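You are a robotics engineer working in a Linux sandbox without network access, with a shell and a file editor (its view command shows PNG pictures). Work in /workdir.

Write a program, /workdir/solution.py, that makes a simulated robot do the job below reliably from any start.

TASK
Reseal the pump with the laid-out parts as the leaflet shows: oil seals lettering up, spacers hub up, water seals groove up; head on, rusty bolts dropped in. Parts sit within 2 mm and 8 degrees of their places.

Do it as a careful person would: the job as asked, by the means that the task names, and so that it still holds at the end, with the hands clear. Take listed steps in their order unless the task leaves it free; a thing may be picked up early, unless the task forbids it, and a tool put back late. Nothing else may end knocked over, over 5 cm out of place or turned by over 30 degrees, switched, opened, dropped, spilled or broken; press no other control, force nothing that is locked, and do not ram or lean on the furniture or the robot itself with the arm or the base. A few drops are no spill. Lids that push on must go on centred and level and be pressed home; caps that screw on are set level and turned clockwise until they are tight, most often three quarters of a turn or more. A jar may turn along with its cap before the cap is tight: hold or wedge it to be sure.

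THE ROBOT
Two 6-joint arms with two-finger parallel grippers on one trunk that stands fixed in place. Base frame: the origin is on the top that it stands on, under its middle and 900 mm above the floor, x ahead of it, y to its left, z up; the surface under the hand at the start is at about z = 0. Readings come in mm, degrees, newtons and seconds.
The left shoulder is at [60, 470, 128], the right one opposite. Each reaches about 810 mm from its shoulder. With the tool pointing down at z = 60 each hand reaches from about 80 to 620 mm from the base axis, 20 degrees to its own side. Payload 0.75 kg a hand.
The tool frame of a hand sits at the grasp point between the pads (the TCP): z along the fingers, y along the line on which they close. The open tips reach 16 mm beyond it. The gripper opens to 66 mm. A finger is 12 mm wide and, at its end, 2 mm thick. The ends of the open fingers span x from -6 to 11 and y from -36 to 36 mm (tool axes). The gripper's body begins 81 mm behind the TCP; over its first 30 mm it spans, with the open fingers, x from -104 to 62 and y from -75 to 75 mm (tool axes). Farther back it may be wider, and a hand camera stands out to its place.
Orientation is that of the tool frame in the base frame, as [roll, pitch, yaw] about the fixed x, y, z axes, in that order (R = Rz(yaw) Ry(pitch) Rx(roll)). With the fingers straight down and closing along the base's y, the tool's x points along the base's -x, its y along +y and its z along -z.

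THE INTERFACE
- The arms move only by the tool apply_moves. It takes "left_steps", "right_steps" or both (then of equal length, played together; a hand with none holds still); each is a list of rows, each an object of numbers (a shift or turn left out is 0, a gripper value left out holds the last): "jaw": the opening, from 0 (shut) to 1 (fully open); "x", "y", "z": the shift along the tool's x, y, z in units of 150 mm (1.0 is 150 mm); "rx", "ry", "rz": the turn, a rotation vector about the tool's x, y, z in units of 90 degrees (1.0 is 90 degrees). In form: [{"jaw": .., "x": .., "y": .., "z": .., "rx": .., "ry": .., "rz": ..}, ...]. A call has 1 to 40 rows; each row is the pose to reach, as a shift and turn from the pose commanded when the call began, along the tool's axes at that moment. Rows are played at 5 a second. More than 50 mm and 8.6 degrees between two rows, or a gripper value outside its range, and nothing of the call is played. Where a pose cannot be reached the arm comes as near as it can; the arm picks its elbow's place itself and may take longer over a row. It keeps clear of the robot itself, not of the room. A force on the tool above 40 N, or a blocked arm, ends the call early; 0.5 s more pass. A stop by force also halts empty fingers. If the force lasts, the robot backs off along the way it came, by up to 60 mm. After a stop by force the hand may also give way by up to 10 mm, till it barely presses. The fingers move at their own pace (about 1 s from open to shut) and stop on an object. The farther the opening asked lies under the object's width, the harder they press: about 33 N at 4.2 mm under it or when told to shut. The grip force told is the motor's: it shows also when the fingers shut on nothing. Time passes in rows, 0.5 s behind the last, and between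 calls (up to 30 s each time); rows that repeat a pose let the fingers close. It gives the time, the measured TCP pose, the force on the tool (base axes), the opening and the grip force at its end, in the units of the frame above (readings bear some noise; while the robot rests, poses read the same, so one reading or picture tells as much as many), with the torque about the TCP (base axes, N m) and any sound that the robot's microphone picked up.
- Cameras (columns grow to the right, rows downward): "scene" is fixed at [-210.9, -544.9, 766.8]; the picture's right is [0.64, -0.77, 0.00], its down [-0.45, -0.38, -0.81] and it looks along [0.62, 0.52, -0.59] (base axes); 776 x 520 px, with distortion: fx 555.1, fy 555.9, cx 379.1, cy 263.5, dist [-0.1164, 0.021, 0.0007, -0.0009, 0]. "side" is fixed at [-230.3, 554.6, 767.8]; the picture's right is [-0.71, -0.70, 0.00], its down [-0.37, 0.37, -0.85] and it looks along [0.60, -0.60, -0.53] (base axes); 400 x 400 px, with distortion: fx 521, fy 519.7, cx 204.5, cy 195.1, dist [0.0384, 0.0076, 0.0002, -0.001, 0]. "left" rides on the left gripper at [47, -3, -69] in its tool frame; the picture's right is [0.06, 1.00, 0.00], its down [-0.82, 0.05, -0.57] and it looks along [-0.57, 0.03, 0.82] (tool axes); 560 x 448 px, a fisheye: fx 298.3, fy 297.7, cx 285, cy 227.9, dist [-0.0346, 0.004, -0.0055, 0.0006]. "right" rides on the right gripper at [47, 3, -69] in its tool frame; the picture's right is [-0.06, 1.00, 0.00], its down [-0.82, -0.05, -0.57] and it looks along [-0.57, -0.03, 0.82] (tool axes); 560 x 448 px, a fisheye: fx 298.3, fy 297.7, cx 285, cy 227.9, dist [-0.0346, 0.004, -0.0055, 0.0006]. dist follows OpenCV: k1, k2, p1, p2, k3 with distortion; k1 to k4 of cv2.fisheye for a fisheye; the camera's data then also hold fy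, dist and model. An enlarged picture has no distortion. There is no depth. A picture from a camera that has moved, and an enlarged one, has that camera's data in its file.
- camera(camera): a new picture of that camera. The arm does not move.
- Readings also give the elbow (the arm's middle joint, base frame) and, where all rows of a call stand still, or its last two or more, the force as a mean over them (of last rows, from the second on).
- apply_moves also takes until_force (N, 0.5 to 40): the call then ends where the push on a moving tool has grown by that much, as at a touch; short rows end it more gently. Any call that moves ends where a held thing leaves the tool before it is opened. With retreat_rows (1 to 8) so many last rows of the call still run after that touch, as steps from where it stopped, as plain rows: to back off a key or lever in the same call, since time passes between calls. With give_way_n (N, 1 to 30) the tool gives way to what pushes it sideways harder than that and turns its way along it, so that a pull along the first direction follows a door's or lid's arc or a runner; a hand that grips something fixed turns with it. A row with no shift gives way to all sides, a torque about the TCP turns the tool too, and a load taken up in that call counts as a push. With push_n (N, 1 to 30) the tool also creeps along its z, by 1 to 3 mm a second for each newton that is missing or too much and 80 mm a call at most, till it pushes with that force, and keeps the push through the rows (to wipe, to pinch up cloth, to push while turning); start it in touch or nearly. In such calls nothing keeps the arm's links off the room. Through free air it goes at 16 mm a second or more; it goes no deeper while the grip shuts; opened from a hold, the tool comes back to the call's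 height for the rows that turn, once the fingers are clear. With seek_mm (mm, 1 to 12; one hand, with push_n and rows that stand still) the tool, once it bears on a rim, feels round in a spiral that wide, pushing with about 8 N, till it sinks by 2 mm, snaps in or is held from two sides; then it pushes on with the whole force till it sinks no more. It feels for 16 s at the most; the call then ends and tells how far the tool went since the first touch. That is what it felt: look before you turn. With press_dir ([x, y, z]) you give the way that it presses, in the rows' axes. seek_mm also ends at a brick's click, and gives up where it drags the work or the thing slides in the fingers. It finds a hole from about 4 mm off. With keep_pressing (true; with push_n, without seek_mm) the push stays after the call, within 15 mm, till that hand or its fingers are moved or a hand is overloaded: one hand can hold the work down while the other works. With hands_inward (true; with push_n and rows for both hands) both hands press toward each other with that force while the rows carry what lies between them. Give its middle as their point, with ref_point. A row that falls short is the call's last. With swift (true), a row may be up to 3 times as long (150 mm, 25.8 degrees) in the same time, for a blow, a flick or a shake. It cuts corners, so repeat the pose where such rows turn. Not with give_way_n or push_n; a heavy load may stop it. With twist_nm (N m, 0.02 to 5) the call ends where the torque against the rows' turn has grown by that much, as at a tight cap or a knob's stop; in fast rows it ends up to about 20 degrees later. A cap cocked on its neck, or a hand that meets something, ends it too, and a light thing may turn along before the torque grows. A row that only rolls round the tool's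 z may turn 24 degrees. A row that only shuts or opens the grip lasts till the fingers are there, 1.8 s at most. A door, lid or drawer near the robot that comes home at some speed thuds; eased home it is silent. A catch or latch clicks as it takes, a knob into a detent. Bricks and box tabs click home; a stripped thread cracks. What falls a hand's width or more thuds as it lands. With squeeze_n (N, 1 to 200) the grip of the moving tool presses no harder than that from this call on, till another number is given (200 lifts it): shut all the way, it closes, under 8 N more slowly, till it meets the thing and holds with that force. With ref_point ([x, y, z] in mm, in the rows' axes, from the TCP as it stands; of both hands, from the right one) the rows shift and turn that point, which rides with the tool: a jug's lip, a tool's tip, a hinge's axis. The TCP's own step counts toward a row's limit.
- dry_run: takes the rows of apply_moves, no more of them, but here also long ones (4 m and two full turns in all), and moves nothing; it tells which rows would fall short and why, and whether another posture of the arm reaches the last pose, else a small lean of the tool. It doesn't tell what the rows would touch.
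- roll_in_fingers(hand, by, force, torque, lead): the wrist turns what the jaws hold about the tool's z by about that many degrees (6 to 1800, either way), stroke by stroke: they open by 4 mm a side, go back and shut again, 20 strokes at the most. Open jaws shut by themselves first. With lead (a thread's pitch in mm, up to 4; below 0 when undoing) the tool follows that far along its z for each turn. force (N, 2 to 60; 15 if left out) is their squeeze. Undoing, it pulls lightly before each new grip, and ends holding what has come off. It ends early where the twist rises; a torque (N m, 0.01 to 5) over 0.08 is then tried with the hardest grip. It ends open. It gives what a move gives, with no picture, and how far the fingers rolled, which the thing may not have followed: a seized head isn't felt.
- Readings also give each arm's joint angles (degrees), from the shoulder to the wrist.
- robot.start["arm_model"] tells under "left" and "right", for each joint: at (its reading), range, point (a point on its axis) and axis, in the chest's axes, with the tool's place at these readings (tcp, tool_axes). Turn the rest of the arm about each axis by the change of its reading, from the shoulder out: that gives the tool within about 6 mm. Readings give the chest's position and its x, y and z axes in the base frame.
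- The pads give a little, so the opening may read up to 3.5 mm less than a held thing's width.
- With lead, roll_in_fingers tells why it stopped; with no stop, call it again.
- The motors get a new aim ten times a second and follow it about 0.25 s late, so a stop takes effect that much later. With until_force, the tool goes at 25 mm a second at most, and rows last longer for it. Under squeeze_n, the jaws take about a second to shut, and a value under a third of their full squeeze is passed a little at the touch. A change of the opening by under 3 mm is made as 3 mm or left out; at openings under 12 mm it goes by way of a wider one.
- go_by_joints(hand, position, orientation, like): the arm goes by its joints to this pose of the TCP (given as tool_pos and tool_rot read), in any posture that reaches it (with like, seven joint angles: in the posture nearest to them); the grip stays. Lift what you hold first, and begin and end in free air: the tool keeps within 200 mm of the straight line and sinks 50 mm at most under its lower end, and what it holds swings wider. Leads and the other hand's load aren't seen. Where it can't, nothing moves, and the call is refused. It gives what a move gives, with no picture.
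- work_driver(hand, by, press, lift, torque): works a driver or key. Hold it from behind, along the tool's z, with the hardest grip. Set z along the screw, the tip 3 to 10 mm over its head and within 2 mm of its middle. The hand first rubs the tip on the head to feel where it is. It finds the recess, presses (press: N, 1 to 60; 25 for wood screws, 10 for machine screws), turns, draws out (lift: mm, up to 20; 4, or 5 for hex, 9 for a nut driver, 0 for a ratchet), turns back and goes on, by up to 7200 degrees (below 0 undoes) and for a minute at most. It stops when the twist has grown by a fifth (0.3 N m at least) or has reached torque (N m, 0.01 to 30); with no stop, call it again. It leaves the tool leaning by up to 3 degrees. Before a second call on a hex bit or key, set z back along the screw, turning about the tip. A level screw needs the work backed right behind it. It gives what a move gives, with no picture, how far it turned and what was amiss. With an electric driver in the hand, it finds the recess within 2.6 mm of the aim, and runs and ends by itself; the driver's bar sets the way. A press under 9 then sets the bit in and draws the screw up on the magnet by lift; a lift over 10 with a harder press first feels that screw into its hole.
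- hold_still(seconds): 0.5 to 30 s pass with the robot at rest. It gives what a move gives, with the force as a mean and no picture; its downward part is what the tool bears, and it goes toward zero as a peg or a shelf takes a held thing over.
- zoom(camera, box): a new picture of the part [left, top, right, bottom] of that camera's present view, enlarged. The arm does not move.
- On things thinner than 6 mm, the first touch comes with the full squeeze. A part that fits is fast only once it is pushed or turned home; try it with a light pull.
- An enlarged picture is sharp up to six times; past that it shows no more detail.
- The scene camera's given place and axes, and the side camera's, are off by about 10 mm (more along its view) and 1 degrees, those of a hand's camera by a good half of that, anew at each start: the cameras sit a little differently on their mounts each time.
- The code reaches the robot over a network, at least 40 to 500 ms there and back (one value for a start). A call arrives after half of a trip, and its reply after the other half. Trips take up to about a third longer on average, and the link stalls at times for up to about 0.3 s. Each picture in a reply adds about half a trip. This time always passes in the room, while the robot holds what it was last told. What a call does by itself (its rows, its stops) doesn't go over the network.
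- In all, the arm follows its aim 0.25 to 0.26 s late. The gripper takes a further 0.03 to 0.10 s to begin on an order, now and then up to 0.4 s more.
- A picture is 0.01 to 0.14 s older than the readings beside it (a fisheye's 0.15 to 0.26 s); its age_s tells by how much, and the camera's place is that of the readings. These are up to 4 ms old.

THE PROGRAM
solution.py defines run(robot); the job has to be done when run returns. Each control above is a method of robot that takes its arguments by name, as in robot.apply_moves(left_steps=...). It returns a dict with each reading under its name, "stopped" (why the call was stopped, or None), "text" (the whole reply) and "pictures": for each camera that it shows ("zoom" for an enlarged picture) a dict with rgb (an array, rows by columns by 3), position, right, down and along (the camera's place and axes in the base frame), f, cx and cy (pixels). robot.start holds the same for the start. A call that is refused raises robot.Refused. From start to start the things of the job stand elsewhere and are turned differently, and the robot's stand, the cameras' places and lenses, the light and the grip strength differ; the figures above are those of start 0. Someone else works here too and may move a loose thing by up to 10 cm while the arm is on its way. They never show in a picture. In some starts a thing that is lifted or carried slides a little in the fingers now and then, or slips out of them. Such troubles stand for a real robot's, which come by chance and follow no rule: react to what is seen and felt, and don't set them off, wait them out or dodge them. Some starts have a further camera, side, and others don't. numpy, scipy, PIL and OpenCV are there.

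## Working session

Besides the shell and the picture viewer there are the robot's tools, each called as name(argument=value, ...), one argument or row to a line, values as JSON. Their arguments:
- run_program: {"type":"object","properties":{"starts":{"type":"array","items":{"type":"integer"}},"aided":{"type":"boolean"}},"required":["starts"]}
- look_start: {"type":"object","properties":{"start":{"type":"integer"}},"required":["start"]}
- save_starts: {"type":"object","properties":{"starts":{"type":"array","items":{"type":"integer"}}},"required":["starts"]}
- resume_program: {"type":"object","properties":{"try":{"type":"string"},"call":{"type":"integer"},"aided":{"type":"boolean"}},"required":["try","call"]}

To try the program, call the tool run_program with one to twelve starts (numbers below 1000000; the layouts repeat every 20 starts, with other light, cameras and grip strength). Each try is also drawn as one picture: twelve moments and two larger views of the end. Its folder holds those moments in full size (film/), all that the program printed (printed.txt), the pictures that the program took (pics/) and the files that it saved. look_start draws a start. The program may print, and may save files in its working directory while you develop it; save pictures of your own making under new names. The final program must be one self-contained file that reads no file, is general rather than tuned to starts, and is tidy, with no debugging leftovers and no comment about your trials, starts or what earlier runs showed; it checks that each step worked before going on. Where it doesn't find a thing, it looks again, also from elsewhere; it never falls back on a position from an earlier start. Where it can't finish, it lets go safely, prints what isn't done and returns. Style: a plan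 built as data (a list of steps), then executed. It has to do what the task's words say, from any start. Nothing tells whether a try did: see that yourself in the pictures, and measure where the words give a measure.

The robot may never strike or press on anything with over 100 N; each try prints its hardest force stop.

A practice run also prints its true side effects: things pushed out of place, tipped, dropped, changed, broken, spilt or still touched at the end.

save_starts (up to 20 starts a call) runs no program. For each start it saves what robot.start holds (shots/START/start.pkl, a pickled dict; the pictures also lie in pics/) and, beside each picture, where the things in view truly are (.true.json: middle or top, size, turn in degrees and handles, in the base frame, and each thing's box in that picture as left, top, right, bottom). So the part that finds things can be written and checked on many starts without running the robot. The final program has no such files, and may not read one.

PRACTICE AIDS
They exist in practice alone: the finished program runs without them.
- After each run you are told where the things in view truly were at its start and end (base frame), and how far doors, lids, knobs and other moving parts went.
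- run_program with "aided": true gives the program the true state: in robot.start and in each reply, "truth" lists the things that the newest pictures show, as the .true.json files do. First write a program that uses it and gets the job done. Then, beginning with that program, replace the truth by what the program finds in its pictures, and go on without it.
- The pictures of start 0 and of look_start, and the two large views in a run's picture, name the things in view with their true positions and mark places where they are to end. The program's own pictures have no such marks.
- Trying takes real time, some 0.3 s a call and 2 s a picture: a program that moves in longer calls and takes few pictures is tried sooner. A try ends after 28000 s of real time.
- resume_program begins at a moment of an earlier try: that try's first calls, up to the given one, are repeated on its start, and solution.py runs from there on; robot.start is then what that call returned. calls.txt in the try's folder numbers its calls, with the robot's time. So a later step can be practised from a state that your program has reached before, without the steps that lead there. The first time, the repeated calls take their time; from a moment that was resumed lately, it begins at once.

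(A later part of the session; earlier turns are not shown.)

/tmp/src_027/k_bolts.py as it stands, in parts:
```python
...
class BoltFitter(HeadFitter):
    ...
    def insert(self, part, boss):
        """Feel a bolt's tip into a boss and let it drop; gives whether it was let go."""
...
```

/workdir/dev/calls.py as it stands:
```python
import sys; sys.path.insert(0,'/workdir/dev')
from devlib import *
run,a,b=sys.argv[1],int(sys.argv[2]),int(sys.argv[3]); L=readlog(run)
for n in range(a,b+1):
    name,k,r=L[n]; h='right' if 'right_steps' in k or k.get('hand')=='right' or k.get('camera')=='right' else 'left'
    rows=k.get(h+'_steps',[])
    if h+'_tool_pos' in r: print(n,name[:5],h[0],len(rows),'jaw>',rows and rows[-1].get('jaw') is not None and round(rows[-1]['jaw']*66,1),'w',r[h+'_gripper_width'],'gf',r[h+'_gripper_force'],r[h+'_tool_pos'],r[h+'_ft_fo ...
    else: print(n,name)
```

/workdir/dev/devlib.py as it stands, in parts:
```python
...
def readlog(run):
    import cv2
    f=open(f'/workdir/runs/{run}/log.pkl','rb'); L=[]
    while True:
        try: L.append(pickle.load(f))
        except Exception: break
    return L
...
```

```bash
cd /workdir; for s in 35 56 48; do echo "=== $s"; grep -nE 'STEP|FAILED|LOST|STOPPED' runs/033_start$s/out.txt | cut -c1-160; done
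```

```text
=== 35
1:[0] === STEP oil seal on plunger 1 t 0 real 0 cpu 0
22:[85] === STEP oil seal on plunger 2 t 196 real 406 cpu 31
37:[124] === STEP oil seal on plunger 3 t 271 real 505 cpu 33
52:[162] === STEP scuffed spacer on plunger 1 t 345 real 594 cpu 35
62:[181] === STEP clean spacer on plunger 2 t 378 real 644 cpu 38
71:[205] STOPPED stopped in row 3 (left hand): the held thing left the tool; the commanded pose is now the measured one
73:[209] === STEP clean spacer on plunger 3 t 421 real 711 cpu 41
81:[233] STOPPED stopped in row 15 (left hand): the held thing left the tool; the commanded pose is now the measured one
82:[236] LOST the clean spacer has slipped out of the fingers
95:[315] LOST the clean spacer is not where it lay
99:[359] LOST the clean spacer is not where it lay
103:[403] LOST the clean spacer is not where it lay
104:[403] FAILED Lost('the clean spacer is not where it lay')
105:[405] === STEP water seal on plunger 1 t 834 real 1248 cpu 75
125:[454] === STEP water seal on plunger 2 t 934 real 1390 cpu 79
143:[513] === STEP water seal on plunger 3 t 1034 real 1535 cpu 83
160:[562] LOST the water seal is not on its plunger
167:[614] LOST no water seal was found
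173:[664] LOST no water seal was found
180:[716] LOST no water seal was found
181:[716] FAILED Lost('no water seal was found')
=== 56
1:[0] === STEP oil seal on plunger 1 t 0 real 0 cpu 0
22:[87] === STEP oil seal on plunger 2 t 188 real 376 cpu 30
37:[123] === STEP oil seal on plunger 3 t 260 real 476 cpu 33
40:[129] LOST the oil seal is not where it lay
54:[198] === STEP scuffed spacer on plunger 1 t 413 real 667 cpu 44
62:[224] STOPPED stopped in row 5 (left hand): the held thing left the tool; the commanded pose is now the measured one
63:[227] LOST the scuffed spacer has slipped out of the fingers
67:[272] LOST the scuffed spacer is not where it lay
71:[316] LOST the scuffed spacer is not where it lay
75:[360] LOST the scuffed spacer is not where it lay
76:[360] FAILED Lost('the scuffed spacer is not where it lay')
77:[362] === STEP clean spacer on plunger 2 t 753 real 1135 cpu 76
87:[386] STOPPED stopped in row 4 (left hand): the held thing left the tool; the commanded pose is now the measured one
89:[390] === STEP clean spacer on plunger 3 t 804 real 1198 cpu 78
103:[427] === STEP water seal on plunger 1 t 875 real 1297 cpu 82
118:[474] LOST the water seal is not on its plunger
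163:[679] LOST the water seal is not on its plunger
177:[755] STOPPED stopped in row 2 (left hand): the held thing left the tool; the commanded pose is now the measured one
188:[784] STOPPED stopped in row 2 (left hand): the held thing left the tool; the commanded pose is now the measured one
192:[793] STOPPED stopped in row 4 (left hand): the held thing left the tool; the commanded pose is now the measured one
197:[810] LOST the water seal is not on its plunger
204:[861] LOST no water seal was found
205:[861] FAILED Lost('no water seal was found')
=== 48
1:[0] === STEP oil seal on plunger 1 t 0 real 0 cpu 1
22:[87] === STEP oil seal on plunger 2 t 196 real 419 cpu 31
25:[93] LOST the oil seal is not where it lay
43:[174] === STEP oil seal on plunger 3 t 388 real 669 cpu 43
45:[177] FAILED Failed('no hand can take the oil seal')
46:[179] === STEP scuffed spacer on plunger 1 t 398 real 678 cpu 44
56:[205] === STEP clean spacer on plunger 2 t 440 real 740 cpu 46
66:[226] === STEP clean spacer on plunger 3 t 476 real 801 cpu 49
78:[249] LOST the clean spacer is not on its plunger
81:[291] FAILED Failed('no hand can take the clean spacer')
```

```bash
cd /workdir; for d in runs/033_start*; do echo "== $d"; sed -n '/=== STEP head/,/=== STEP bolt in boss 1/p' $d/out.txt | grep -E 'round tower|took head|head in hand|seat|over pump|aligned|came to|RESULT head|LOST|FAILED' | cut -c1-125 | tail -n +4; done | head -230
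```

```text
== runs/033_start23
[488] RESULT head [-206.13 -156.2   -82.04] [ -0.28   0.13 166.44]
[490] seat [-1.13  0.06 -0.83] [-0.01  0.01  0.  ] 0.97 [0.83 1.00 1.00 1.00 1.00]
[496] round tower [-1.2  -0.   -0.59]
[498] took head left 25.50 [-1.08  0.26 -0.8 ] 26.80 1004.00
[501] head in hand [-0.12  0.99 -4.81] [0.51 0.03 1.24] 0.87 25.30 1016.00
[501] over pump 0 0 [ 0.62  1.53 37.64] [ 0.45 -0.43  1.48] [-0.30 0.20 -5.50]
[503] aligned [ 0.4  -0.09 26.17] 1019.50
[504] came to [-0.8   3.07  6.82] 1022.10
[505] head in hand [-0.23 -3.39 -1.  ] [-4.71  0.23  0.15] 0.90 25.30 1022.10
[505] over pump 0 0 [1.31 0.2  5.56] [-4.75 -0.07  0.03] [-1.40 2.70 -2.80]
[506] came to [ 0.19 -1.83  1.03] 1027.70
[508] head in hand [ 0.14  3.19 -0.73] [ 4.3  -0.07  0.37] 0.86 25.30 1029.30
[508] over pump 0 0 [-0.7   0.65 -0.16] [-0.1   0.5   0.04] [-10.60 8.70 -2.70]
[513] RESULT head [-1.02  1.35 -1.19] [-0.03 -0.12  0.  ]
== runs/033_start28
[505] RESULT head [-238.42 -222.52  -79.02] [ -0.04   0.03 179.97]
[507] seat [-1.12 -0.21 -0.22] [-0.01  0.01 -0.08] 0.96 [0.79 1.00 1.00 1.00 1.00]
[512] round tower [ 1.24 -0.99  1.82]
[515] took head left 25.80 [1.77 0.02 2.41] 24.90 1014.90
[518] head in hand [-0.16  1.02 -5.81] [ 0.12  0.65 -0.01] 0.76 25.50 1026.40
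[518] over pump 0 0 [-0.84  2.16 34.97] [0.52 0.56 0.17] [0.50 -1.20 -6.40]
[520] aligned [-0.19  0.65 27.17] 1029.60
[521] came to [-1.15  1.51  9.77] 1032.20
[522] head in hand [ 0.06 -0.6  -2.27] [-0.74 -0.06 -0.27] 0.77 25.50 1032.20
[522] over pump 0 0 [-1.03  0.99  7.43] [-0.22 -0.84 -0.55] [-7.90 4.70 -0.80]
[523] came to [ 0.61 -2.82  6.12] 1037.90
[524] head in hand [0.04 3.07 0.2 ] [4.01 0.27 0.62] 0.75 25.50 1037.90
[524] over pump 0 0 [-1.03  0.07  6.26] [ 3.63 -0.47  0.56] [-5.40 1.40 -2.10]
[525] came to [-2.48  2.92  1.61] 1043.90
[527] head in hand [-0.73 -3.28 -1.06] [-3.95  0.21 -0.64] 0.78 25.50 1045.70
[527] over pump 1.60 0 [-0.98 -0.25 -0.12] [ 0.19  0.35 -0.18] [-9.60 5.90 2.70]
[532] RESULT head [-2.04  0.91 -0.26] [-0.05  0.07 -0.04]
[537] round tower [-0.5   1.13 -0.18]
[539] took head left 25.50 [-0.36  1.05  0.2 ] 24.90 1068.90
[541] head in hand [ 0.69 -0.73 -0.7 ] [ 0.04  0.35 -0.36] 0.74 25.50 1070.30
[541] over pump 0 0 [0.78 0.62 3.5 ] [-0.18  0.06 -0.29] [4.20 -2.70 -19.30]
[542] came to [ 1.99 -0.05  1.86] 1075.90
[544] head in hand [-0.04  0.11 -1.87] [ 0.19  0.19 -0.09] 0.74 25.50 1077.60
[544] over pump 0 0 [ 1.88 -0.19 -0.02] [0.09 0.99 0.02] [-15.00 6.70 0.40]
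[549] RESULT head [ 0.68 -1.44 -0.47] [-0.03 -0.   -0.02]
== runs/033_start34
[364] RESULT head [-237.39 -241.69  -82.4 ] [ -0.14  -0.03 -11.57]
[366] seat [-0.03 -0.23 -0.6 ] [ 0.   -0.   -0.06] 0.89 [1.00 0.83 1.00 0.62 1.00]
[371] round tower [ 0.29  0.19 -0.54]
[373] took head left 25.40 [-1.24  0.13 -0.9 ] 22.00 788.80
[375] head in hand [-0.01  0.33 -6.  ] [ 0.23  0.27 -1.25] 0.78 25.40 796.00
[375] over pump 0 0 [ 1.39  1.16 36.8 ] [ 0.25  0.07 -1.3 ] [14.70 -7.60 -11.50]
[376] aligned [ 1.9   0.14 26.04] 798.30
[377] came to [ 0.36 -2.86  7.89] 800.80
[378] head in hand [-0.02  1.92  1.4 ] [ 0.75  0.18 -1.16] 0.61 25.40 800.80
[378] over pump 0 0 [-0.42 -1.    9.24] [ 0.29 -0.41 -1.26] [-7.50 4.10 -4.60]
[379] came to [-0.84  1.71  5.67] 807.10
[381] head in hand [-0.17 -1.75 -4.71] [-0.57 -0.01 -1.15] 0.79 25.40 809.40
[381] over pump 0 0 [ 0.48 -0.    0.39] [ 0.36  0.24 -0.56] [-13.70 6.90 7.60]
[386] RESULT head [ 0.73 -0.79 -0.83] [-0.11  0.01 -0.62]
== runs/033_start35
== runs/033_start36
[419] RESULT head [-241.06 -155.37  -82.42] [  -0.     -0.13 -148.59]
[422] seat [-1.08  0.55 -0.56] [-0.02  0.    0.01] 0.96 [0.79 1.00 1.00 1.00 1.00]
[431] round tower [-0.17 -0.1  -0.39]
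[433] took head left 25.50 [-0.05 -0.31 -0.29] 21.40 818.60
[436] head in hand [ 0.68  0.29 -8.49] [ 0.1  -0.02  0.2 ] 0.88 25.50 828.70
[436] over pump 0 0 [ 1.81  2.54 36.59] [-0.02 -0.46  0.38] [1.40 -0.90 -4.90]
[438] aligned [-0.88 -1.07 28.79] 832.00
[439] came to [-0.55 -1.9  10.31] 834.50
[440] head in hand [-0.25 -0.01 -2.25] [-0.06  0.3   0.23] 0.86 25.50 834.50
[440] over pump 0 0 [-0.45 -1.63  8.1 ] [-0.28  0.26  0.41] [-4.50 2.50 -2.80]
[441] came to [-0.13  0.12  3.3 ] 840.30
[443] head in hand [ 0.17 -0.55 -1.31] [-0.76 -0.07  0.82] 0.86 25.50 842.30
[443] over pump 0 0 [ 1.17  0.19 -0.21] [-0.31  0.24  0.57] [-9.50 7.40 -1.40]
[448] RESULT head [0.36 0.4  0.14] [ 0.   -0.04  0.45]
== runs/033_start41
[482] RESULT head [121.7  -98.75 -82.31] [  0.11   0.14 168.1 ]
[487] round tower [0.97 0.96 0.36]
[490] took head left 25.60 [0.36 0.2  0.52] 20.20 959.80
[501] RESULT head [-244.71 -152.    -83.55] [-0.08  0.1  32.76]
[503] seat [-0.3  -0.38 -0.36] [ 0.01 -0.    0.02] 0.97 [1.00 0.92 1.00 0.91 1.00]
[508] round tower [0.84 0.07 0.93]
[510] took head left 25.50 [0.41 0.33 0.96] 19.70 1008.20
[512] head in hand [ 0.3   0.48 -8.11] [0.01 0.01 0.14] 0.81 25.50 1014.70
[512] over pump 0 0 [ 1.    2.75 36.8 ] [-0.15 -0.56  0.35] [-12.00 9.70 -15.70]
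[514] aligned [-0.98 -0.3  27.66] 1018.10
[515] came to [-2.58  1.58 11.23] 1020.50
[516] head in hand [-0.17 -0.03 -3.17] [-0.08  0.43 -0.02] 0.78 25.50 1020.50
[516] over pump 0 0 [-2.55  1.87  7.86] [ 0.21  0.16 -0.19] [-0.10 0.10 1.20]
[517] came to [-1.47 -0.82  2.77] 1026.30
[519] head in hand [ 0.39  0.5  -2.64] [ 0.34 -0.43  0.49] 0.83 25.50 1028.10
[519] over pump 0 0 [-0.34 -0.28  0.3 ] [0.34 0.26 0.3 ] [-13.30 9.60 1.50]
[524] RESULT head [-0.7  -0.66 -0.73] [-0.08  0.13  0.32]
== runs/033_start42
[435] RESULT head [-214.63 -142.92  -83.75] [ -0.12   0.16 165.86]
[437] seat [-0.15  0.44 -0.19] [-0.01 -0.    0.03] 0.96 [0.79 1.00 1.00 1.00 1.00]
[443] round tower [-0.48  0.24  2.38]
[445] took head left 25.90 [-0.9   0.49  2.21] 22.00 1011.40
[448] head in hand [-0.13  1.18 -9.68] [ 0.57 -0.06  1.73] 0.87 25.30 1023.90
[448] over pump 0 0 [-1.07  3.47 34.82] [ 0.79 -0.2   1.99] [1.20 -1.00 -4.50]
[449] aligned [ 0.91 -0.15 27.19] 1026.40
[450] came to [0.41 0.38 9.32] 1029.00
[451] head in hand [-0.23 -0.35 -1.53] [-0.43  0.22  0.94] 0.86 25.30 1029.00
[451] over pump 0 0 [ 0.5  -0.17  7.51] [-0.85 -0.23  0.77] [-1.80 1.30 -3.90]
[452] came to [-1.46 -0.02  1.3 ] 1035.40
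[454] head in hand [ 0.42 -0.13 -1.05] [-0.2  -0.38  0.63] 0.88 25.30 1037.40
[454] over pump 0 0 [-0.06 -0.19  0.07] [-0.17  0.09  0.27] [-12.10 9.90 -2.90]
[459] RESULT head [-0.12  0.31 -0.65] [-0.12 -0.04  0.15]
== runs/033_start48
== runs/033_start50
[497] RESULT head [-252.38 -139.46  -83.31] [-0.01 -0.04 20.16]
[500] seat [-0.49 -0.24 -0.27] [-0.   -0.    0.05] 0.96 [1.00 0.81 1.00 1.00 1.00]
[505] round tower [ 0.58 -0.09  1.6 ]
[507] took head left 25.50 [ 0.62 -0.04  0.77] 27.00 1063.80
[509] head in hand [-0.03 -0.25 -3.11] [-0.14 -0.03  0.23] 0.78 25.50 1070.80
[509] over pump 0 0 [ 1.22  1.91 40.94] [-0.49 -0.12  0.63] [0.90 -0.60 -5.00]
[513] aligned [ 0.67  0.22 27.37] 1077.70
[514] came to [ 0.09  0.4  11.12] 1080.40
[515] head in hand [-0.11  0.45 -3.77] [0.56 0.14 0.74] 0.79 25.50 1080.40
[515] over pump 0 0 [-0.06  0.41  7.63] [ 0.14 -0.48  0.43] [-10.90 10.30 -4.20]
[516] came to [0.11 0.42 1.96] 1086.20
[518] head in hand [ 0.1  -0.29 -1.47] [-0.31 -0.07  0.96] 0.77 25.50 1088.10
[518] over pump 0 0 [ 0.39 -0.35 -0.16] [0.01 0.1  1.12] [-9.20 9.00 -4.50]
[523] RESULT head [-0.46 -1.07 -0.63] [-0.03 -0.03  1.14]
== runs/033_start51
[447] RESULT head [ 120.91 -100.48  -82.81] [  0.     0.07 139.87]
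[453] round tower [1.79 1.1  2.82]
[456] took head left 27.50 [-0.94  0.63  2.51] 32.80 1100.20
[465] RESULT head [-222.39 -203.71  -85.02] [ -0.15   0.15 175.06]
[467] seat [-0.6   0.17 -0.38] [ 0.   -0.01  0.06] 0.97 [0.82 1.00 1.00 1.00 1.00]
[473] round tower [ 0.3  -0.73  0.2 ]
[475] took head left 25.40 [ 0.09 -0.21  0.07] 32.70 1156.20
[478] head in hand [ 0.18  0.23 -0.16] [-0.29  0.45  0.21] 0.72 25.40 1169.20
[478] over pump 0 0 [-0.05  1.72 42.25] [-0.62  0.19  0.05] [0.40 0.10 -5.60]
[483] aligned [-0.7  -0.22 29.23] 1179.60
[484] came to [-0.76 -0.55  7.51] 1182.70
[485] head in hand [-0.02 -0.1  -0.01] [-0.14  0.1   0.02] 0.75 25.40 1182.70
[485] over pump 0 0 [-0.98 -0.26  7.63] [0.14 0.12 0.06] [-11.50 11.10 -5.50]
[486] came to [-1.56  0.82  1.94] 1189.50
[488] head in hand [ 0.06 -0.67 -0.39] [-0.87 -0.11  0.3 ] 0.75 25.40 1191.70
[488] over pump 0 0 [-0.54  0.42 -0.4 ] [0.14 0.17 0.09] [-5.30 3.60 -1.60]
[493] RESULT head [-0.64  1.73 -1.27] [-0.08 -0.03 -0.05]
== runs/033_start53
[418] RESULT head [-238.28 -272.78  -80.62] [-0.01 -0.08 16.65]
[421] round tower [ 0.19 -0.43 -0.11]
[423] took head left 25.40 [ 1.13 -0.16 -0.19] 32.70 801.20
[433] RESULT head [-228.19 -160.16  -81.14] [ -0.12   0.14 156.8 ]
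[435] seat [-1.08 -0.21 -0.33] [-0.02  0.    0.02] 0.97 [0.88 1.00 1.00 1.00 1.00]
[441] round tower [ 0.31 -0.16  0.11]
[443] took head left 25.40 [ 0.82 -0.05  0.07] 32.80 850.60
[446] head in hand [0.24 0.73 0.41] [0.24 0.03 0.01] 0.78 25.40 862.80
[446] over pump 0 0 [-0.01  1.79 43.1 ] [ 0.12 -0.2   0.04] [-0.60 0.20 -5.70]
[448] aligned [ 1.29  0.27 26.5 ] 866.30
[449] came to [-0.31 -0.13  4.48] 868.90
[451] head in hand [-0.1  -0.61 -0.4 ] [-0.88  0.02 -0.01] 0.80 25.40 870.80
[451] over pump 0 0 [-0.67 -0.29 -0.05] [-0.15  0.16 -0.47] [-4.90 2.10 2.50]
[456] RESULT head [-1.49  0.51 -0.3 ] [-0.04 -0.01 -0.52]
== runs/033_start56
```

```bash
cd /workdir; sed -n '1,21p;62,104p' runs/033_start35/out.txt | cut -c1-600
```

```text
[0] === STEP oil seal on plunger 1 t 0 real 0 cpu 0
[44] spacers [[0.49 [287. -79.   0.]] [0.48 [ 244. -158.    0.]] [0.36 [387.  70.   0.]]]
[46] pump [389.46 209.76  83.41] -0.01 0.95 [1.00 0.96 1.00 0.66 1.00 1.00]
[48] pump [389.51 210.12  84.2 ] 0.03 0.95 [1.00 0.96 1.00 0.77 0.98 0.97]
[50] inspect water seal [479.  95.   0.] [478.84  94.79   1.4 ] 0.09 0.95
[53] inspect water seal [540.  80.   0.] [538.21  79.67   1.65] 0.08 0.95
[55] inspect oil seal [394.   9.   0.] [394.48   9.42   0.28] 0.16 1.00
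[58] inspect oil seal [523. -61.   0.] [522.64 -61.3    0.47] 0.02 0.95
[60] inspect water seal [348. -78.   0.] [346.98 -77.46   2.31] 9.65 0.93
[62] inspect oil seal [ 222. -112.    0.] [ 222.69 -111.04    0.34] 0.09 1.00
[62] stock [[head [534.5   12.5   24.93]] [water seal [478.85  94.78   4.4 ]] [water seal [538.21  79.67   4.65]] [oil seal [522.64 -61.3    3.47]] [oil seal [394.48   9.41   3.28]] [water seal [347.3  -77.07   5.27]] [oil seal [ 222.69 -111.04    3.34]] [clean spacer [287.   -79.     3.93]] [clean spacer [ 244.   -158.      3.93]] [scuffed spacer [387.    70.     3.93]] [bolt [394.   -31.     5.03]] [bolt [309.    21.     5.03]] [bolt [277.   -20.     5.03]] [bolt [212.     7.     5.03]] [bolt [260.    23.     5.03]]]
[65] pushed in 0 [ 0.54 -0.33 -0.93] [-10.80 9.50 6.70]
[68] relocate oil seal [395.57   8.22   0.03] [ 1.09 -1.2  -0.25] 0.13 1.00
[71] down [ 0.5  -0.22  0.25] left -80 -10 0
[74] hold oil seal [ 4.04  0.56 16.05] [-0.4   0.06 -0.67] 3.39 0.73 jaw 19.40
[76] hold oil seal [ 4.12  0.56 15.9 ] [ 0.08  0.01 -0.15] 0.40 0.74 jaw 19.40
[76] plunger 0 [  0.04 -30.2   13.59] 0.92
[80] hold oil seal [ 4.36  0.56 16.14] [ 0.24 -0.01  0.24] 5.03 0.94 jaw 19.40
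[80] hooked [ 0.26 -0.28 -6.6 ] [ 0.14 -0.17 -6.91] 4.99 [4.00 -2.80 9.00]
[81] seat [ 0.4  -0.09  1.32] [0.10 0.90 8.70]
[85] RESULT oil seal 0 [ 0.26  1.06 -1.46] tilt 1.59 -81 0.61
[181] === STEP clean spacer on plunger 2 t 378 real 644 cpu 38
[183] relocate clean spacer [289.01 -78.97   1.6 ] [2.01 0.03 0.66] 6.64 0.86
[191] down [-0.18  2.19 -0.22] left -50 -10 0
[194] hold clean spacer [ 2.77  0.44 19.34] [-0.28 -0.06 -0.49] 5.29 0.80 jaw 17.60
[196] hold clean spacer [ 2.6   0.42 19.58] [-0.18 -0.02  0.24] 2.40 0.78 jaw 17.60
[196] plunger 1 [-0.21  0.45 13.55] 0.94
[202] hold clean spacer [ 2.25  0.45 19.98] [-0.35  0.03  0.39] 2.04 0.80 jaw 17.60
[202] hooked [-0.13 -0.3  -8.13] [-0.28 -0.76 -8.57] 1.97 [3.60 -2.20 4.80]
[203] seat [ 0.34 -1.27 -0.3 ] [3.00 -1.90 8.10]
[205] STOPPED stopped in row 3 (left hand): the held thing left the tool; the commanded pose is now the measured one
[209] RESULT clean spacer 1 [-0.44 -0.64 -0.1 ] tilt 0.38 -126 0.88
[209] === STEP clean spacer on plunger 3 t 421 real 711 cpu 41
[212] relocate clean spacer [ 244.49 -158.9     1.29] [ 0.49 -0.9   0.36] 0.63 0.85
[216] down [ 0.31 -1.52  0.91] right -30 0 0
[219] hold clean spacer [ 3.72  0.55 19.54] [-0.09  0.05 -0.26] 0.14 0.81 jaw 17.60
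[221] put down [175.61 -49.5    0.93] [ 2.37  1.44 -2.1 ]
[226] relocate clean spacer [176.56 -50.83  -0.48] [ 0.95 -1.34 -1.41] 0.68 0.85
[229] down [0.68 0.26 0.18] left -160 0 0
[232] hold clean spacer [ 2.29  0.48 18.67] [ 0.22 -0.02 -0.42] 0.32 0.77 jaw 17.60
[233] STOPPED stopped in row 15 (left hand): the held thing left the tool; the commanded pose is now the measured one
[236] LOST the clean spacer has slipped out of the fingers
[278] spacers [[0.40 [356.   100.     0.93]]]
[278] stock [[oil seal [389.4  239.41  85.93]] [oil seal [389.85 180.86  85.74]] [oil seal [389.2  209.39  85.71]] [clean spacer [388.86 209.87  91.7 ]] [scuffed spacer [389.22 179.62  91.27]] [head [534.5   12.5   24.93]] [water seal [478.85  94.78   4.4 ]] [water seal [538.21  79.67   4.65]] [water seal [347.3  -77.07   5.27]] [clean spacer [356.   100.     3.93]] [bolt [394.   -31.     5.03]] [bolt [309.    21.     5.03]] [bolt [277.   -20.     5.03]] [bolt [212.     7.     5.03]] [bolt [260.    23.     5.03]]]
[280] relocate clean spacer [355.91 101.4    5.77] [-0.09  1.4   4.84] 0.22 0.45
[284] down [-0.55  1.59  0.04] left 90 -5 0
[286] not held clean spacer 0.00
[290] relocate clean spacer [351.09 102.18   6.22] [-4.82  0.78  0.45] 0.13 0.47
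[293] down [-0.43  0.99 -0.21] left 90 -5 0
[295] not held clean spacer 0.00
[300] relocate clean spacer [346.91 102.68   5.17] [-4.18  0.5  -1.04] 0.64 0.46
[307] down [0.35 0.58 0.45] left -90 5 0
[309] not held clean spacer 0.70
[315] relocate clean spacer [341.7  107.13   6.29] [-5.2   4.45  1.12] 0.42 0.35
[315] LOST the clean spacer is not where it lay
[356] spacers []
[356] stock [[oil seal [389.4  239.41  85.93]] [oil seal [389.85 180.86  85.74]] [oil seal [389.2  209.39  85.71]] [clean spacer [388.86 209.87  91.7 ]] [scuffed spacer [389.22 179.62  91.27]] [head [534.5   12.5   24.93]] [water seal [478.85  94.78   4.4 ]] [water seal [538.21  79.67   4.65]] [water seal [347.3  -77.07   5.27]] [clean spacer [346.9  102.65   8.17]] [bolt [394.   -31.     5.03]] [bolt [309.    21.     5.03]] [bolt [277.   -20.     5.03]] [bolt [212.     7.     5.03]] [bolt [260.    23.     5.03]]]
[359] relocate clean spacer [341.63 104.11   6.02] [-5.28  1.43  0.85] 8.91 0.43
[359] LOST the clean spacer is not where it lay
[400] spacers []
[400] stock [[oil seal [389.4  239.41  85.93]] [oil seal [389.85 180.86  85.74]] [oil seal [389.2  209.39  85.71]] [clean spacer [388.86 209.87  91.7 ]] [scuffed spacer [389.22 179.62  91.27]] [head [534.5   12.5   24.93]] [water seal [478.85  94.78   4.4 ]] [water seal [538.21  79.67   4.65]] [water seal [347.3  -77.07   5.27]] [clean spacer [346.9  102.65   8.17]] [bolt [394.   -31.     5.03]] [bolt [309.    21.     5.03]] [bolt [277.   -20.     5.03]] [bolt [212.     7.     5.03]] [bolt [260.    23.     5.03]]]
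[403] relocate clean spacer [341.68 105.45   7.31] [-5.23  2.77  2.13] 0.93 0.38
[403] LOST the clean spacer is not where it lay
[403] FAILED Lost('the clean spacer is not where it lay')
```

```bash
cd /workdir; sed -n '37,90p' runs/033_start56/out.txt | cut -c1-600; echo; sed -n '12,46p' runs/033_start48/out.txt | cut -c1-600
```

```text
[123] === STEP oil seal on plunger 3 t 260 real 476 cpu 33
[125] pushed in 2 [-1.12  0.56 -0.61] [-10.90 7.00 6.30]
[129] relocate oil seal [ 214.35 -154.08   -0.28] [-3.4   5.88  0.  ] 0.00 0.00
[129] LOST the oil seal is not where it lay
[170] spacers []
[172] inspect oil seal [175.   -82.    -0.45] [174.94 -81.6    0.34] 0.34 0.98
[172] stock [[oil seal [385.52 214.1   84.78]] [oil seal [386.15 183.92  84.81]] [head [564.5  -33.5   23.94]] [water seal [365.58  83.89   2.59]] [water seal [470.84  93.83   2.12]] [water seal [ 268.   -156.95    3.28]] [oil seal [174.95 -81.58   3.34]] [clean spacer [421.    73.     2.94]] [clean spacer [341.   -70.     2.94]] [scuffed spacer [ 336.   -246.      2.94]] [bolt [363.    14.     4.04]] [bolt [431.   -10.     4.04]] [bolt [304.    21.     4.04]] [bolt [220.   -49.     4.04]] [bolt [237.    22.     4.04]]]
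[174] pushed in 2 [-1.37  1.8  -0.61] [-8.80 6.20 11.70]
[177] relocate oil seal [174.35 -82.31   0.33] [-0.59 -0.72 -0.01] 0.51 0.97
[183] down [ 0.34 -0.48  2.07] left -120 -10 0
[186] hold oil seal [ 3.74  0.55 17.49] [-0.52  0.05 -0.21] 2.95 0.60 jaw 19.40
[188] hold oil seal [ 3.83  0.53 17.5 ] [ 0.09 -0.02  0.02] 1.19 0.61 jaw 19.40
[188] plunger 2 [ 0.06 29.36 13.34] 0.93
[193] hold oil seal [ 4.19  0.47 17.21] [ 0.37 -0.06 -0.29] 5.43 0.92 jaw 19.40
[193] hooked [-0.09 -0.78 -5.49] [-0.01 -0.24 -5.56] 5.30 [2.70 -2.30 7.80]
[194] seat [-0.23 -0.45 -1.29] [1.20 -0.80 5.40]
[198] RESULT oil seal 2 [-0.12 -0.4  -1.95] tilt 2.90 -82 0.94
[198] === STEP scuffed spacer on plunger 1 t 413 real 667 cpu 44
[201] relocate scuffed spacer [ 335.75 -245.56    0.9 ] [-0.25  0.44  0.97] 0.38 0.83
[206] down [ 0.04 -1.08  0.57] right -40 0 0
[209] hold scuffed spacer [ 3.27  0.63 19.05] [-0.14  0.13 -0.29] 0.35 0.74 jaw 17.70
[211] put down [164.5  -51.25  -0.06] [ 1.48  3.17 -0.8 ]
[216] relocate scuffed spacer [163.37 -49.42   1.29] [-1.13  1.83  1.35] 0.30 0.89
[220] down [ 0.24 -0.11  0.98] left -160 0 0
[223] hold scuffed spacer [ 2.59  0.53 19.64] [ 0.26  0.03 -0.05] 0.24 0.76 jaw 17.70
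[224] STOPPED stopped in row 5 (left hand): the held thing left the tool; the commanded pose is now the measured one
[227] LOST the scuffed spacer has slipped out of the fingers
[269] spacers [[0.31 [ 194.   -138.     -0.06]]]
[269] stock [[oil seal [385.52 214.1   84.78]] [oil seal [386.15 183.92  84.81]] [oil seal [385.3  243.11  84.02]] [head [564.5  -33.5   23.94]] [water seal [470.84  93.83   2.12]] [water seal [365.58  83.89   2.59]] [water seal [ 268.   -156.95    3.28]] [clean spacer [341.   -70.     2.94]] [clean spacer [421.    73.     2.94]] [scuffed spacer [ 194.   -138.      2.94]] [bolt [363.    14.     4.04]] [bolt [431.   -10.     4.04]] [bolt [304.    21.     4.04]] [bolt [220.   -49.     4.04]] [bolt [237.    22.     4.04]]]
[272] relocate scuffed spacer [ 197.86 -138.82    3.66] [ 3.86 -0.82  3.72] 12.72 0.36
[272] LOST the scuffed spacer is not where it lay
[313] spacers []
[313] stock [[oil seal [385.52 214.1   84.78]] [oil seal [386.15 183.92  84.81]] [oil seal [385.3  243.11  84.02]] [head [564.5  -33.5   23.94]] [water seal [365.58  83.89   2.59]] [water seal [470.84  93.83   2.12]] [water seal [ 268.   -156.95    3.28]] [clean spacer [341.   -70.     2.94]] [clean spacer [421.    73.     2.94]] [scuffed spacer [ 194.   -138.      2.94]] [bolt [363.    14.     4.04]] [bolt [431.   -10.     4.04]] [bolt [304.    21.     4.04]] [bolt [220.   -49.     4.04]] [bolt [237.    22.     4.04]]]
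[316] relocate scuffed spacer [ 198.76 -139.79   -0.09] [ 4.76 -1.79 -0.03] 0.15 0.29
[316] LOST the scuffed spacer is not where it lay
[357] spacers []
[357] stock [[oil seal [385.52 214.1   84.78]] [oil seal [386.15 183.92  84.81]] [oil seal [385.3  243.11  84.02]] [head [564.5  -33.5   23.94]] [water seal [365.58  83.89   2.59]] [water seal [470.84  93.83   2.12]] [water seal [ 268.   -156.95    3.28]] [clean spacer [341.   -70.     2.94]] [clean spacer [421.    73.     2.94]] [scuffed spacer [ 194.   -138.      2.94]] [bolt [363.    14.     4.04]] [bolt [431.   -10.     4.04]] [bolt [304.    21.     4.04]] [bolt [220.   -49.     4.04]] [bolt [237.    22.     4.04]]]
[360] relocate scuffed spacer [ 197.85 -138.66    1.78] [ 3.85 -0.66  1.84] 0.31 0.33
[360] LOST the scuffed spacer is not where it lay
[360] FAILED Lost('the scuffed spacer is not where it lay')
[362] === STEP clean spacer on plunger 2 t 753 real 1135 cpu 76
[365] relocate clean spacer [421.58  73.03  -0.44] [ 0.58  0.03 -0.37] 0.29 0.85
[368] on the hub [ 2.4  -1.89  5.5 ]
[374] down [ 1.6  -1.6   0.75] left -130 0 0
[377] hold clean spacer [ 2.59  0.49 19.34] [-0.39 -0.01 -0.33] 0.18 0.75 jaw 17.70
[379] hold clean spacer [ 2.66  0.45 19.18] [ 0.07 -0.04 -0.15] 0.36 0.74 jaw 17.30
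[379] plunger 1 [-0.23 -0.45 13.48] 1.00
[383] hold clean spacer [ 2.46  0.54 19.61] [-0.2   0.08  0.43] 0.74 0.75 jaw 17.30
[383] hooked [-0.42  0.39 -8.1 ] [-0.23  0.04 -8.71] 0.62 [2.10 -0.80 3.50]
[384] seat [-0.16 -0.14 -1.28] [4.70 -2.00 8.10]
[386] STOPPED stopped in row 4 (left hand): the held thing left the tool; the commanded pose is now the measured one
[390] RESULT clean spacer 1 [ 0.45 -0.63 -1.05] tilt 0.36 -21 0.90
[390] === STEP clean spacer on plunger 3 t 804 real 1198 cpu 78
[393] relocate clean spacer [341.37 -70.27   1.78] [ 0.37 -0.27  1.84] 6.64 0.89

[64] pushed in 0 [ 0.45 -1.09  0.03] [-8.10 5.30 10.20]
[67] relocate oil seal [475.42 180.79  -3.15] [-0.71 -0.61 -0.1 ] 0.42 0.97
[71] down [-0.43  0.97  0.73] left -120 0 0
[74] hold oil seal [ 1.73  0.41 16.62] [-0.2  -0.09 -0.58] 3.86 0.76 jaw 19.20
[76] hold oil seal [ 1.78  0.41 16.52] [ 0.05 -0.   -0.1 ] 0.14 0.81 jaw 19.20
[76] plunger 0 [ -0.29 -30.49  14.19] 0.95
[82] hold oil seal [ 1.95  0.38 16.89] [ 0.17 -0.03  0.37] 4.77 0.96 jaw 19.20
[82] hooked [-0.08 -0.45 -6.05] [-0.17 -0.22 -6.37] 4.69 [2.20 -0.70 9.10]
[83] seat [-0.25 -0.35 -1.3 ] [1.20 -1.80 8.80]
[87] RESULT oil seal 0 [-0.2  -0.35 -1.61] tilt 2.71 -77 0.93
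[87] === STEP oil seal on plunger 2 t 196 real 419 cpu 31
[89] pushed in 1 [-1.33  0.82 -0.02] [-8.30 4.60 12.80]
[93] relocate oil seal [545.52   1.78  -0.55] [-11.23  -0.24   0.28] 0.01 0.01
[93] LOST the oil seal is not where it lay
[134] spacers []
[136] inspect oil seal [617.    72.    -1.55] [619.79  70.2   -2.58] 0.39 0.86
[136] stock [[oil seal [396.12 275.64  82.21]] [head [512.5  108.5   22.35]] [water seal [ 348.47 -106.99    1.55]] [water seal [315.75 -45.32   1.35]] [water seal [267.89  51.3    5.31]] [oil seal [ 402.8  -123.64    1.01]] [oil seal [619.81  70.2    0.42]] [clean spacer [405.   107.     1.35]] [clean spacer [272.   122.     1.35]] [scuffed spacer [563.   189.     1.35]] [bolt [497.    21.     2.45]] [bolt [332.   112.     2.45]] [bolt [277.    86.     2.45]] [bolt [224.   113.     2.45]] [bolt [227.    22.     2.45]]]
[138] pushed in 1 [-0.87  1.25 -0.34] [-9.10 4.90 13.90]
[142] relocate oil seal [ 403.64 -124.82   -2.28] [ 0.86 -1.17 -0.29] 0.18 0.96
[144] down [-0.02  0.27  0.5 ] right -40 0 0
[147] hold oil seal [ 2.55  0.31 15.74] [ 0.21 -0.19 -0.94] 3.16 0.77 jaw 19.30
[149] put down [234.75 -38.65  -1.65] [ 3.25  2.66 -0.95]
[154] relocate oil seal [232.43 -39.63   0.96] [-2.33 -0.98  2.61] 0.73 0.99
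[160] down [ 0.22 -0.92  0.75] left -150 0 0
[163] hold oil seal [ 2.28  0.37 16.31] [-0.75 -0.13 -0.7 ] 3.81 0.77 jaw 19.20
[165] hold oil seal [ 2.35  0.4  16.73] [0.07 0.03 0.41] 2.87 0.77 jaw 19.20
[165] plunger 1 [-0.22 -0.58 13.56] 0.96
[169] hold oil seal [ 2.48  0.36 16.57] [ 0.12 -0.05 -0.16] 1.66 0.98 jaw 19.20
[169] hooked [-0.43 -0.26 -7.71] [-0.22 -0.21 -7.41] 1.60 [1.80 -1.30 3.40]
[170] seat [-0.46 -0.16 -1.25] [1.40 -0.50 8.20]
[174] RESULT oil seal 1 [-0.28 -0.1  -1.56] tilt 3.09 -82 0.89
[174] === STEP oil seal on plunger 3 t 388 real 669 cpu 43
[176] pushed in 2 [ 0.4  -0.48 -0.06] [-9.80 4.10 11.30]
[177] FAILED Failed('no hand can take the oil seal')
[179] === STEP scuffed spacer on plunger 1 t 398 real 678 cpu 44
```

```bash
cd /workdir; python dev/multi.py 4 0.5 033_start35:232,280,290,315 033_start56:223,272,316,360 2>&1 | tail -3; cat dev/multi.py; python dev/calls.py 033_start35 228 237;  python dev/calls.py 033_start56 219 228
```

```text
import sys; sys.path.insert(0,'/workdir/dev')
from devlib import *
import cv2
cols,sc=int(sys.argv[1]),float(sys.argv[2]); ims=[]
for a in sys.argv[3:]:
    run,sel=a.split(':'); L=readlog(run); ns=[]
    for s in sel.split(','):
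        b=s.split('-'); ns+=range(int(b[0]),min(int(b[-1])+1,len(L)))
    for n in ns:
        if L[n][2].get('pictures') and n:
            im=gam(list(dec(L[n][2])['pictures'].values())[0]['rgb']).copy()
            im=cv2.copyMakeBorder(im,0,max(0,560-im.shape[0]),0,max(0,560-im.shape[1]),0)[:560,:560].copy()
            cv2.putText(im,run.split('start')[1]+':'+str(n),(8,34),0,1.2,(0,80,255),3); ims.append(im)
show(ims,'/tmp/m.png',cols,sc)
228 apply l 6 jaw> False w 23.1 gf 0.0 [174.6, -52.3, 18.3] [-2.2, 14.5, 1.0]  []
229 apply l 2 jaw> False w 23.1 gf 0.1 [174.3, -52.2, 16.8] [-2.8, 16.7, 1.3]  []
230 apply l 2 jaw> 0.0 w 17.6 gf 13.7 [174.4, -52.7, 16.8] [-2.9, 16.6, 1.6]  []
231 apply l 7 jaw> False w 17.6 gf 14.3 [174.1, -52.9, 36.1] [1.3, -4.2, -7.0]  []
232 zoom
233 apply l 21 jaw> False w 0.0 gf 18.6 [353.6, 117.6, 148.0] [-3.6, 4.5, -2.7] stopped in row 15 (left hand): the held thing left the tool; ['heard: thud']
234 go_by r 0 jaw> [] w 22.7 gf 0.0 [271.7, -421.8, 240.7] [-4.6, -1.2, -6.2]  []
235 go_by l 0 jaw> [] w 0.0 gf 18.7 [353.8, 117.7, 148.1] [0.5, 0.2, -1.0]  []
236 apply l 8 jaw> False w 0.0 gf 18.6 [391.3, 218.2, 131.1] [1.2, -1.6, 4.8]  []
237 apply l 21 jaw> False w 0.0 gf 19.2 [271.8, 421.3, 240.4] [7.6, -2.3, 6.2]  []
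219 apply l 5 jaw> False w 23.5 gf 0.1 [155.6, -59.9, 23.5] [-0.7, 7.2, 1.5]  []
220 apply l 2 jaw> False w 23.5 gf 0.0 [155.5, -59.9, 23.2] [-1.5, 3.8, 3.4]  []
221 apply l 2 jaw> 0.0 w 17.7 gf 14.9 [155.7, -59.8, 23.0] [-0.2, 3.9, 4.3]  []
222 apply l 7 jaw> False w 17.7 gf 14.1 [155.7, -59.4, 42.5] [-0.5, -1.5, -7.9]  []
223 zoom
224 apply l 21 jaw> False w 0.0 gf 17.1 [166.0, -54.7, 142.9] [-1.6, 7.3, -3.7] stopped in row 5 (left hand): the held thing left the tool;  []
225 go_by r 0 jaw> [] w 22.8 gf 0.1 [263.0, -417.7, 242.1] [-1.5, 0.2, -0.2]  []
226 go_by l 0 jaw> [] w 0.0 gf 17.3 [166.3, -54.7, 143.8] [0.8, -5.2, 1.7]  []
227 apply l 18 jaw> False w 0.0 gf 17.3 [387.6, 151.3, 131.2] [0.7, -0.1, 5.2]  []
228 apply l 21 jaw> False w 0.0 gf 17.1 [276.1, 413.4, 242.7] [7.8, -3.3, 5.9]  []
```

View /tmp/m.png

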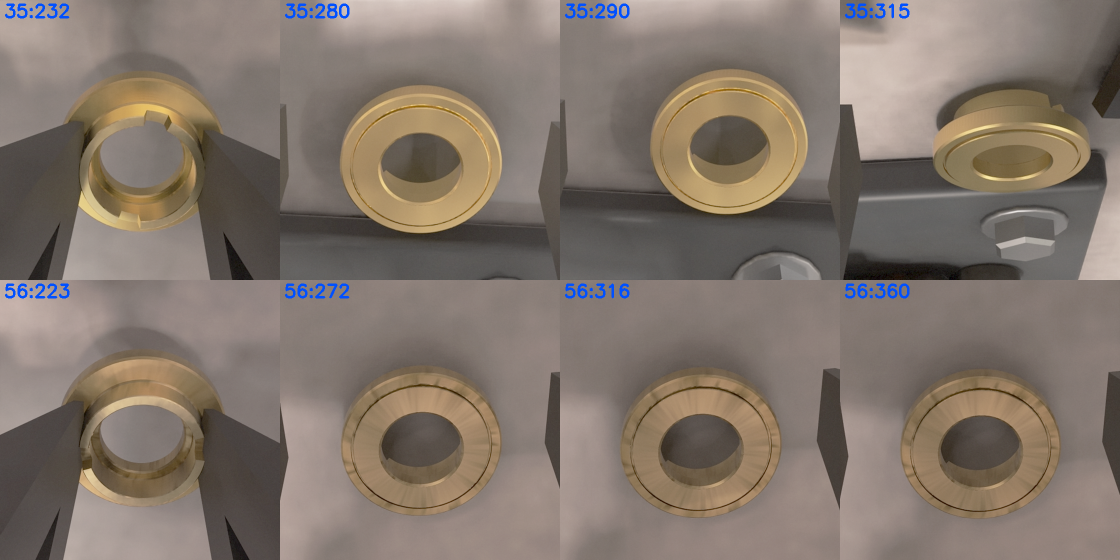

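```bash
cd /workdir; echo slips; grep -l 'slipped out' runs/*/out.txt; echo; echo thud; python - <<'EOF'
import sys,re,glob,os; sys.path.insert(0,'/workdir/dev')
from devlib import *
from multiprocessing import Pool
def one(d):
    run=os.path.basename(d)
    try: L=readlog(run)
    except Exception: return None
    out=[]
    for n,(name,k,r) in enumerate(L):
        t=r.get('text','')
        if 'thud' in t: out.append((n,'thud',[round(v) for v in r['left_tool_pos']]))
    return run,len(L),out
with Pool(6) as p:
    for o in p.map(one,sorted(glob.glob('runs/0[23]*_start*'))):
        if o and o[2]: print(o)
EOF
echo moved; grep -E 'relocate.* 0\.[012][0-9]$' runs/0[23]*/out.txt | cut -c1-150; for b in 024 025 026 027 028 029 030 031 032 033; do echo $b $(ls -d runs/${b}_* | sed 's/.*start//' | tr '\n' ' '); done
```

```text
slips
runs/026_start1/out.txt
runs/033_start35/out.txt
runs/033_start56/out.txt

thud
('026_start1', 1088, [(223, 'thud', [365, 184, 146])])
('027_start22', 834, [(592, 'thud', [410, 261, 187])])
('027_start24', 678, [(478, 'thud', [408, 312, 191]), (591, 'thud', [351, 201, 135])])
('027_start25', 703, [(667, 'thud', [357, 270, 131]), (699, 'thud', [371, 220, 184])])
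('027_start33', 492, [(409, 'thud', [358, 309, 140])])
('029_start34', 992, [(518, 'thud', [425, 260, 156])])
('031_start50', 762, [(622, 'thud', [381, 154, 167])])
('033_start35', 719, [(233, 'thud', [354, 118, 148])])
('033_start51', 757, [(354, 'thud', [352, -24, 15]), (355, 'thud', [351, -24, 34])])
moved
runs/024_start12/out.txt:[64] relocate oil seal [430.2   65.06   2.45] [ 0.52  4.14 -0.1 ] 0.06 0.02
runs/024_start12/out.txt:[67] relocate oil seal [431.93  65.71   2.48] [ 2.25  4.79 -0.07] 0.05 0.02
runs/024_start12/out.txt:[70] relocate oil seal [434.99  64.47   2.34] [ 5.31  3.55 -0.21] 0.06 0.02
runs/024_start12/out.txt:[73] relocate oil seal [434.72  64.2    2.44] [ 5.05  3.29 -0.11] 0.06 0.01
runs/024_start12/out.txt:[76] relocate oil seal [435.64  64.92   2.58] [5.96 4.   0.02] 0.05 0.01
runs/024_start12/out.txt:[79] relocate oil seal [433.85  67.26   2.45] [ 4.17  6.34 -0.1 ] 0.07 0.03
runs/024_start12/out.txt:[82] relocate oil seal [434.22  65.53   2.52] [ 4.54  4.61 -0.03] 0.06 0.02
runs/024_start12/out.txt:[85] relocate oil seal [435.41  66.14   2.49] [ 5.73  5.22 -0.06] 0.06 0.02
runs/024_start12/out.txt:[88] relocate oil seal [434.51  64.75   3.01] [4.83 3.83 0.45] 0.04 0.01
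runs/026_start6/out.txt:[1031] relocate water seal [279.86 159.09  -0.04] [-3.38  0.58  0.04] 0.01 0.01
runs/026_start6/out.txt:[1033] relocate water seal [280.36 160.81  -0.38] [-2.88  2.31 -0.3 ] 0.02 0.00
runs/026_start6/out.txt:[1035] relocate water seal [277.71 158.68  -0.24] [-5.53  0.18 -0.17] 0.01 0.00
runs/027_start22/out.txt:[182] relocate oil seal [ 229.38 -140.98    0.03] [4.64 3.93 0.  ] 0.06 0.00
runs/027_start22/out.txt:[596] relocate bolt [201.39 -12.23   6.24] [-20.65 -40.83  -0.01] 87.00 0.00
runs/027_start24/out.txt:[482] relocate bolt [261.12  73.33   3.71] [6.3  9.28 0.09] 87.00 0.00
runs/027_start26/out.txt:[165] relocate scuffed spacer [419.47  20.82  -0.18] [ 6.47 -0.18 -0.18] 0.01 0.01
runs/027_start27/out.txt:[194] relocate scuffed spacer [373.91  61.34  -0.97] [-5.44 -0.35 -0.06] 0.01 0.01
runs/027_start33/out.txt:[248] relocate bolt [234.83  99.4    4.87] [ 3.18 48.59  0.12] 87.01 0.12
runs/028_start24/out.txt:[164] relocate bolt [396.61  50.61   3.38] [-2.   -2.46  0.  ] 87.00 0.00
runs/029_start28/out.txt:[380] relocate scuffed spacer [559.53 185.12  -0.35] [-2.47 -4.88 -0.35] 0.02 0.01
runs/029_start28/out.txt:[471] relocate scuffed spacer [411.08 170.46  -1.11] [-3.8  -0.29  0.11] 0.00 0.00
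runs/029_start29/out.txt:[85] relocate oil seal [469.76  72.64   1.52] [ 7.12  1.9  -0.  ] 0.10 0.00
runs/029_start32/out.txt:[744] relocate bolt [369.09 119.5    4.78] [ 2.68 -7.05 -0.23] 87.00 0.00
runs/029_start32/out.txt:[789] relocate bolt [304.02 459.52   7.41] [-0.51 -2.87  0.01] 86.99 0.26
runs/029_start34/out.txt:[589] relocate bolt [412.8  141.72   6.15] [ 4.65 -1.61  0.13] 87.00 0.00
runs/029_start37/out.txt:[84] relocate oil seal [390.2  -17.5    0.93] [3.29 5.58 0.  ] 0.21 0.00
runs/029_start38/out.txt:[97] relocate oil seal [458.86 -10.89   0.98] [ 6.26 -8.46 -0.39] 16.14 0.29
runs/029_start38/out.txt:[425] relocate clean spacer [181.4  -50.08   3.16] [-6.26 -0.23  0.  ] 0.00 0.00
runs/029_start39/out.txt:[178] relocate clean spacer [280.11 -58.05   4.02] [ 6.92 -3.71  2.1 ] 0.84 0.23
runs/029_start39/out.txt:[256] relocate clean spacer [488.25   3.74   2.56] [ 3.61 -8.2  -0.65] 0.69 0.17
runs/030_start35/out.txt:[68] relocate oil seal [398.63  15.02  -0.72] [3.58 5.73 0.  ] 0.00 0.00
runs/030_start40/out.txt:[168] relocate scuffed spacer [159.38 -60.17  -1.15] [-4.05 -9.77 -0.05] 0.00 0.01
runs/030_start44/out.txt:[93] relocate oil seal [ 300.01 -132.21   -2.7 ] [-1.28 -1.08 -0.08] 0.00 0.01
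runs/030_start47/out.txt:[220] relocate clean spacer [ 244.15 -202.89    0.13] [1.15 7.66 1.12] 0.38 0.21
runs/031_start41/out.txt:[84] relocate oil seal [202.02 -51.3    0.79] [ 4.43 -1.27  0.  ] 0.00 0.00
runs/031_start52/out.txt:[92] relocate oil seal [ 263.6  -183.44    1.31] [-0.65 -1.79 -0.03] 0.01 0.06
runs/033_start23/out.txt:[207] relocate clean spacer [165.03  -5.16  -2.  ] [ 1.94 -3.15  0.13] 0.04 0.02
runs/033_start28/out.txt:[414] relocate water seal [232.03 -40.91  -1.65] [-3.99 -1.33 -0.  ] 0.00 0.00
runs/033_start41/out.txt:[197] relocate scuffed spacer [ 472.44 -287.92    0.37] [ 9.44 -3.92  0.13] 0.00 0.00
runs/033_start48/out.txt:[93] relocate oil seal [545.52   1.78  -0.55] [-11.23  -0.24   0.28] 0.01 0.01
runs/033_start51/out.txt:[93] relocate oil seal [ 448.42 -220.4     0.57] [-4.5  -3.64  0.09] 0.01 0.01
runs/033_start56/out.txt:[129] relocate oil seal [ 214.35 -154.08   -0.28] [-3.4   5.88  0.  ] 0.00 0.00
runs/033_start56/out.txt:[316] relocate scuffed spacer [ 198.76 -139.79   -0.09] [ 4.76 -1.79 -0.03] 0.15 0.29
024 12 16 17
025 0 1 10 11 14 4 8
026 1 16 17 3 4 6
027 20 21 22 23 24 25 26 27 33 36
028 24
029 28 29 30 31 32 34 35 37 38 39 53 56
030 30 34 35 38 40 41 42 43 44 45 46 47
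031 41 46 48 49 50 51 52 54 55 57 58 59
032 23 28 34 35 36 41 42 49 50 54 56 58
033 23 28 34 35 36 41 42 48 50 51 53 56
```

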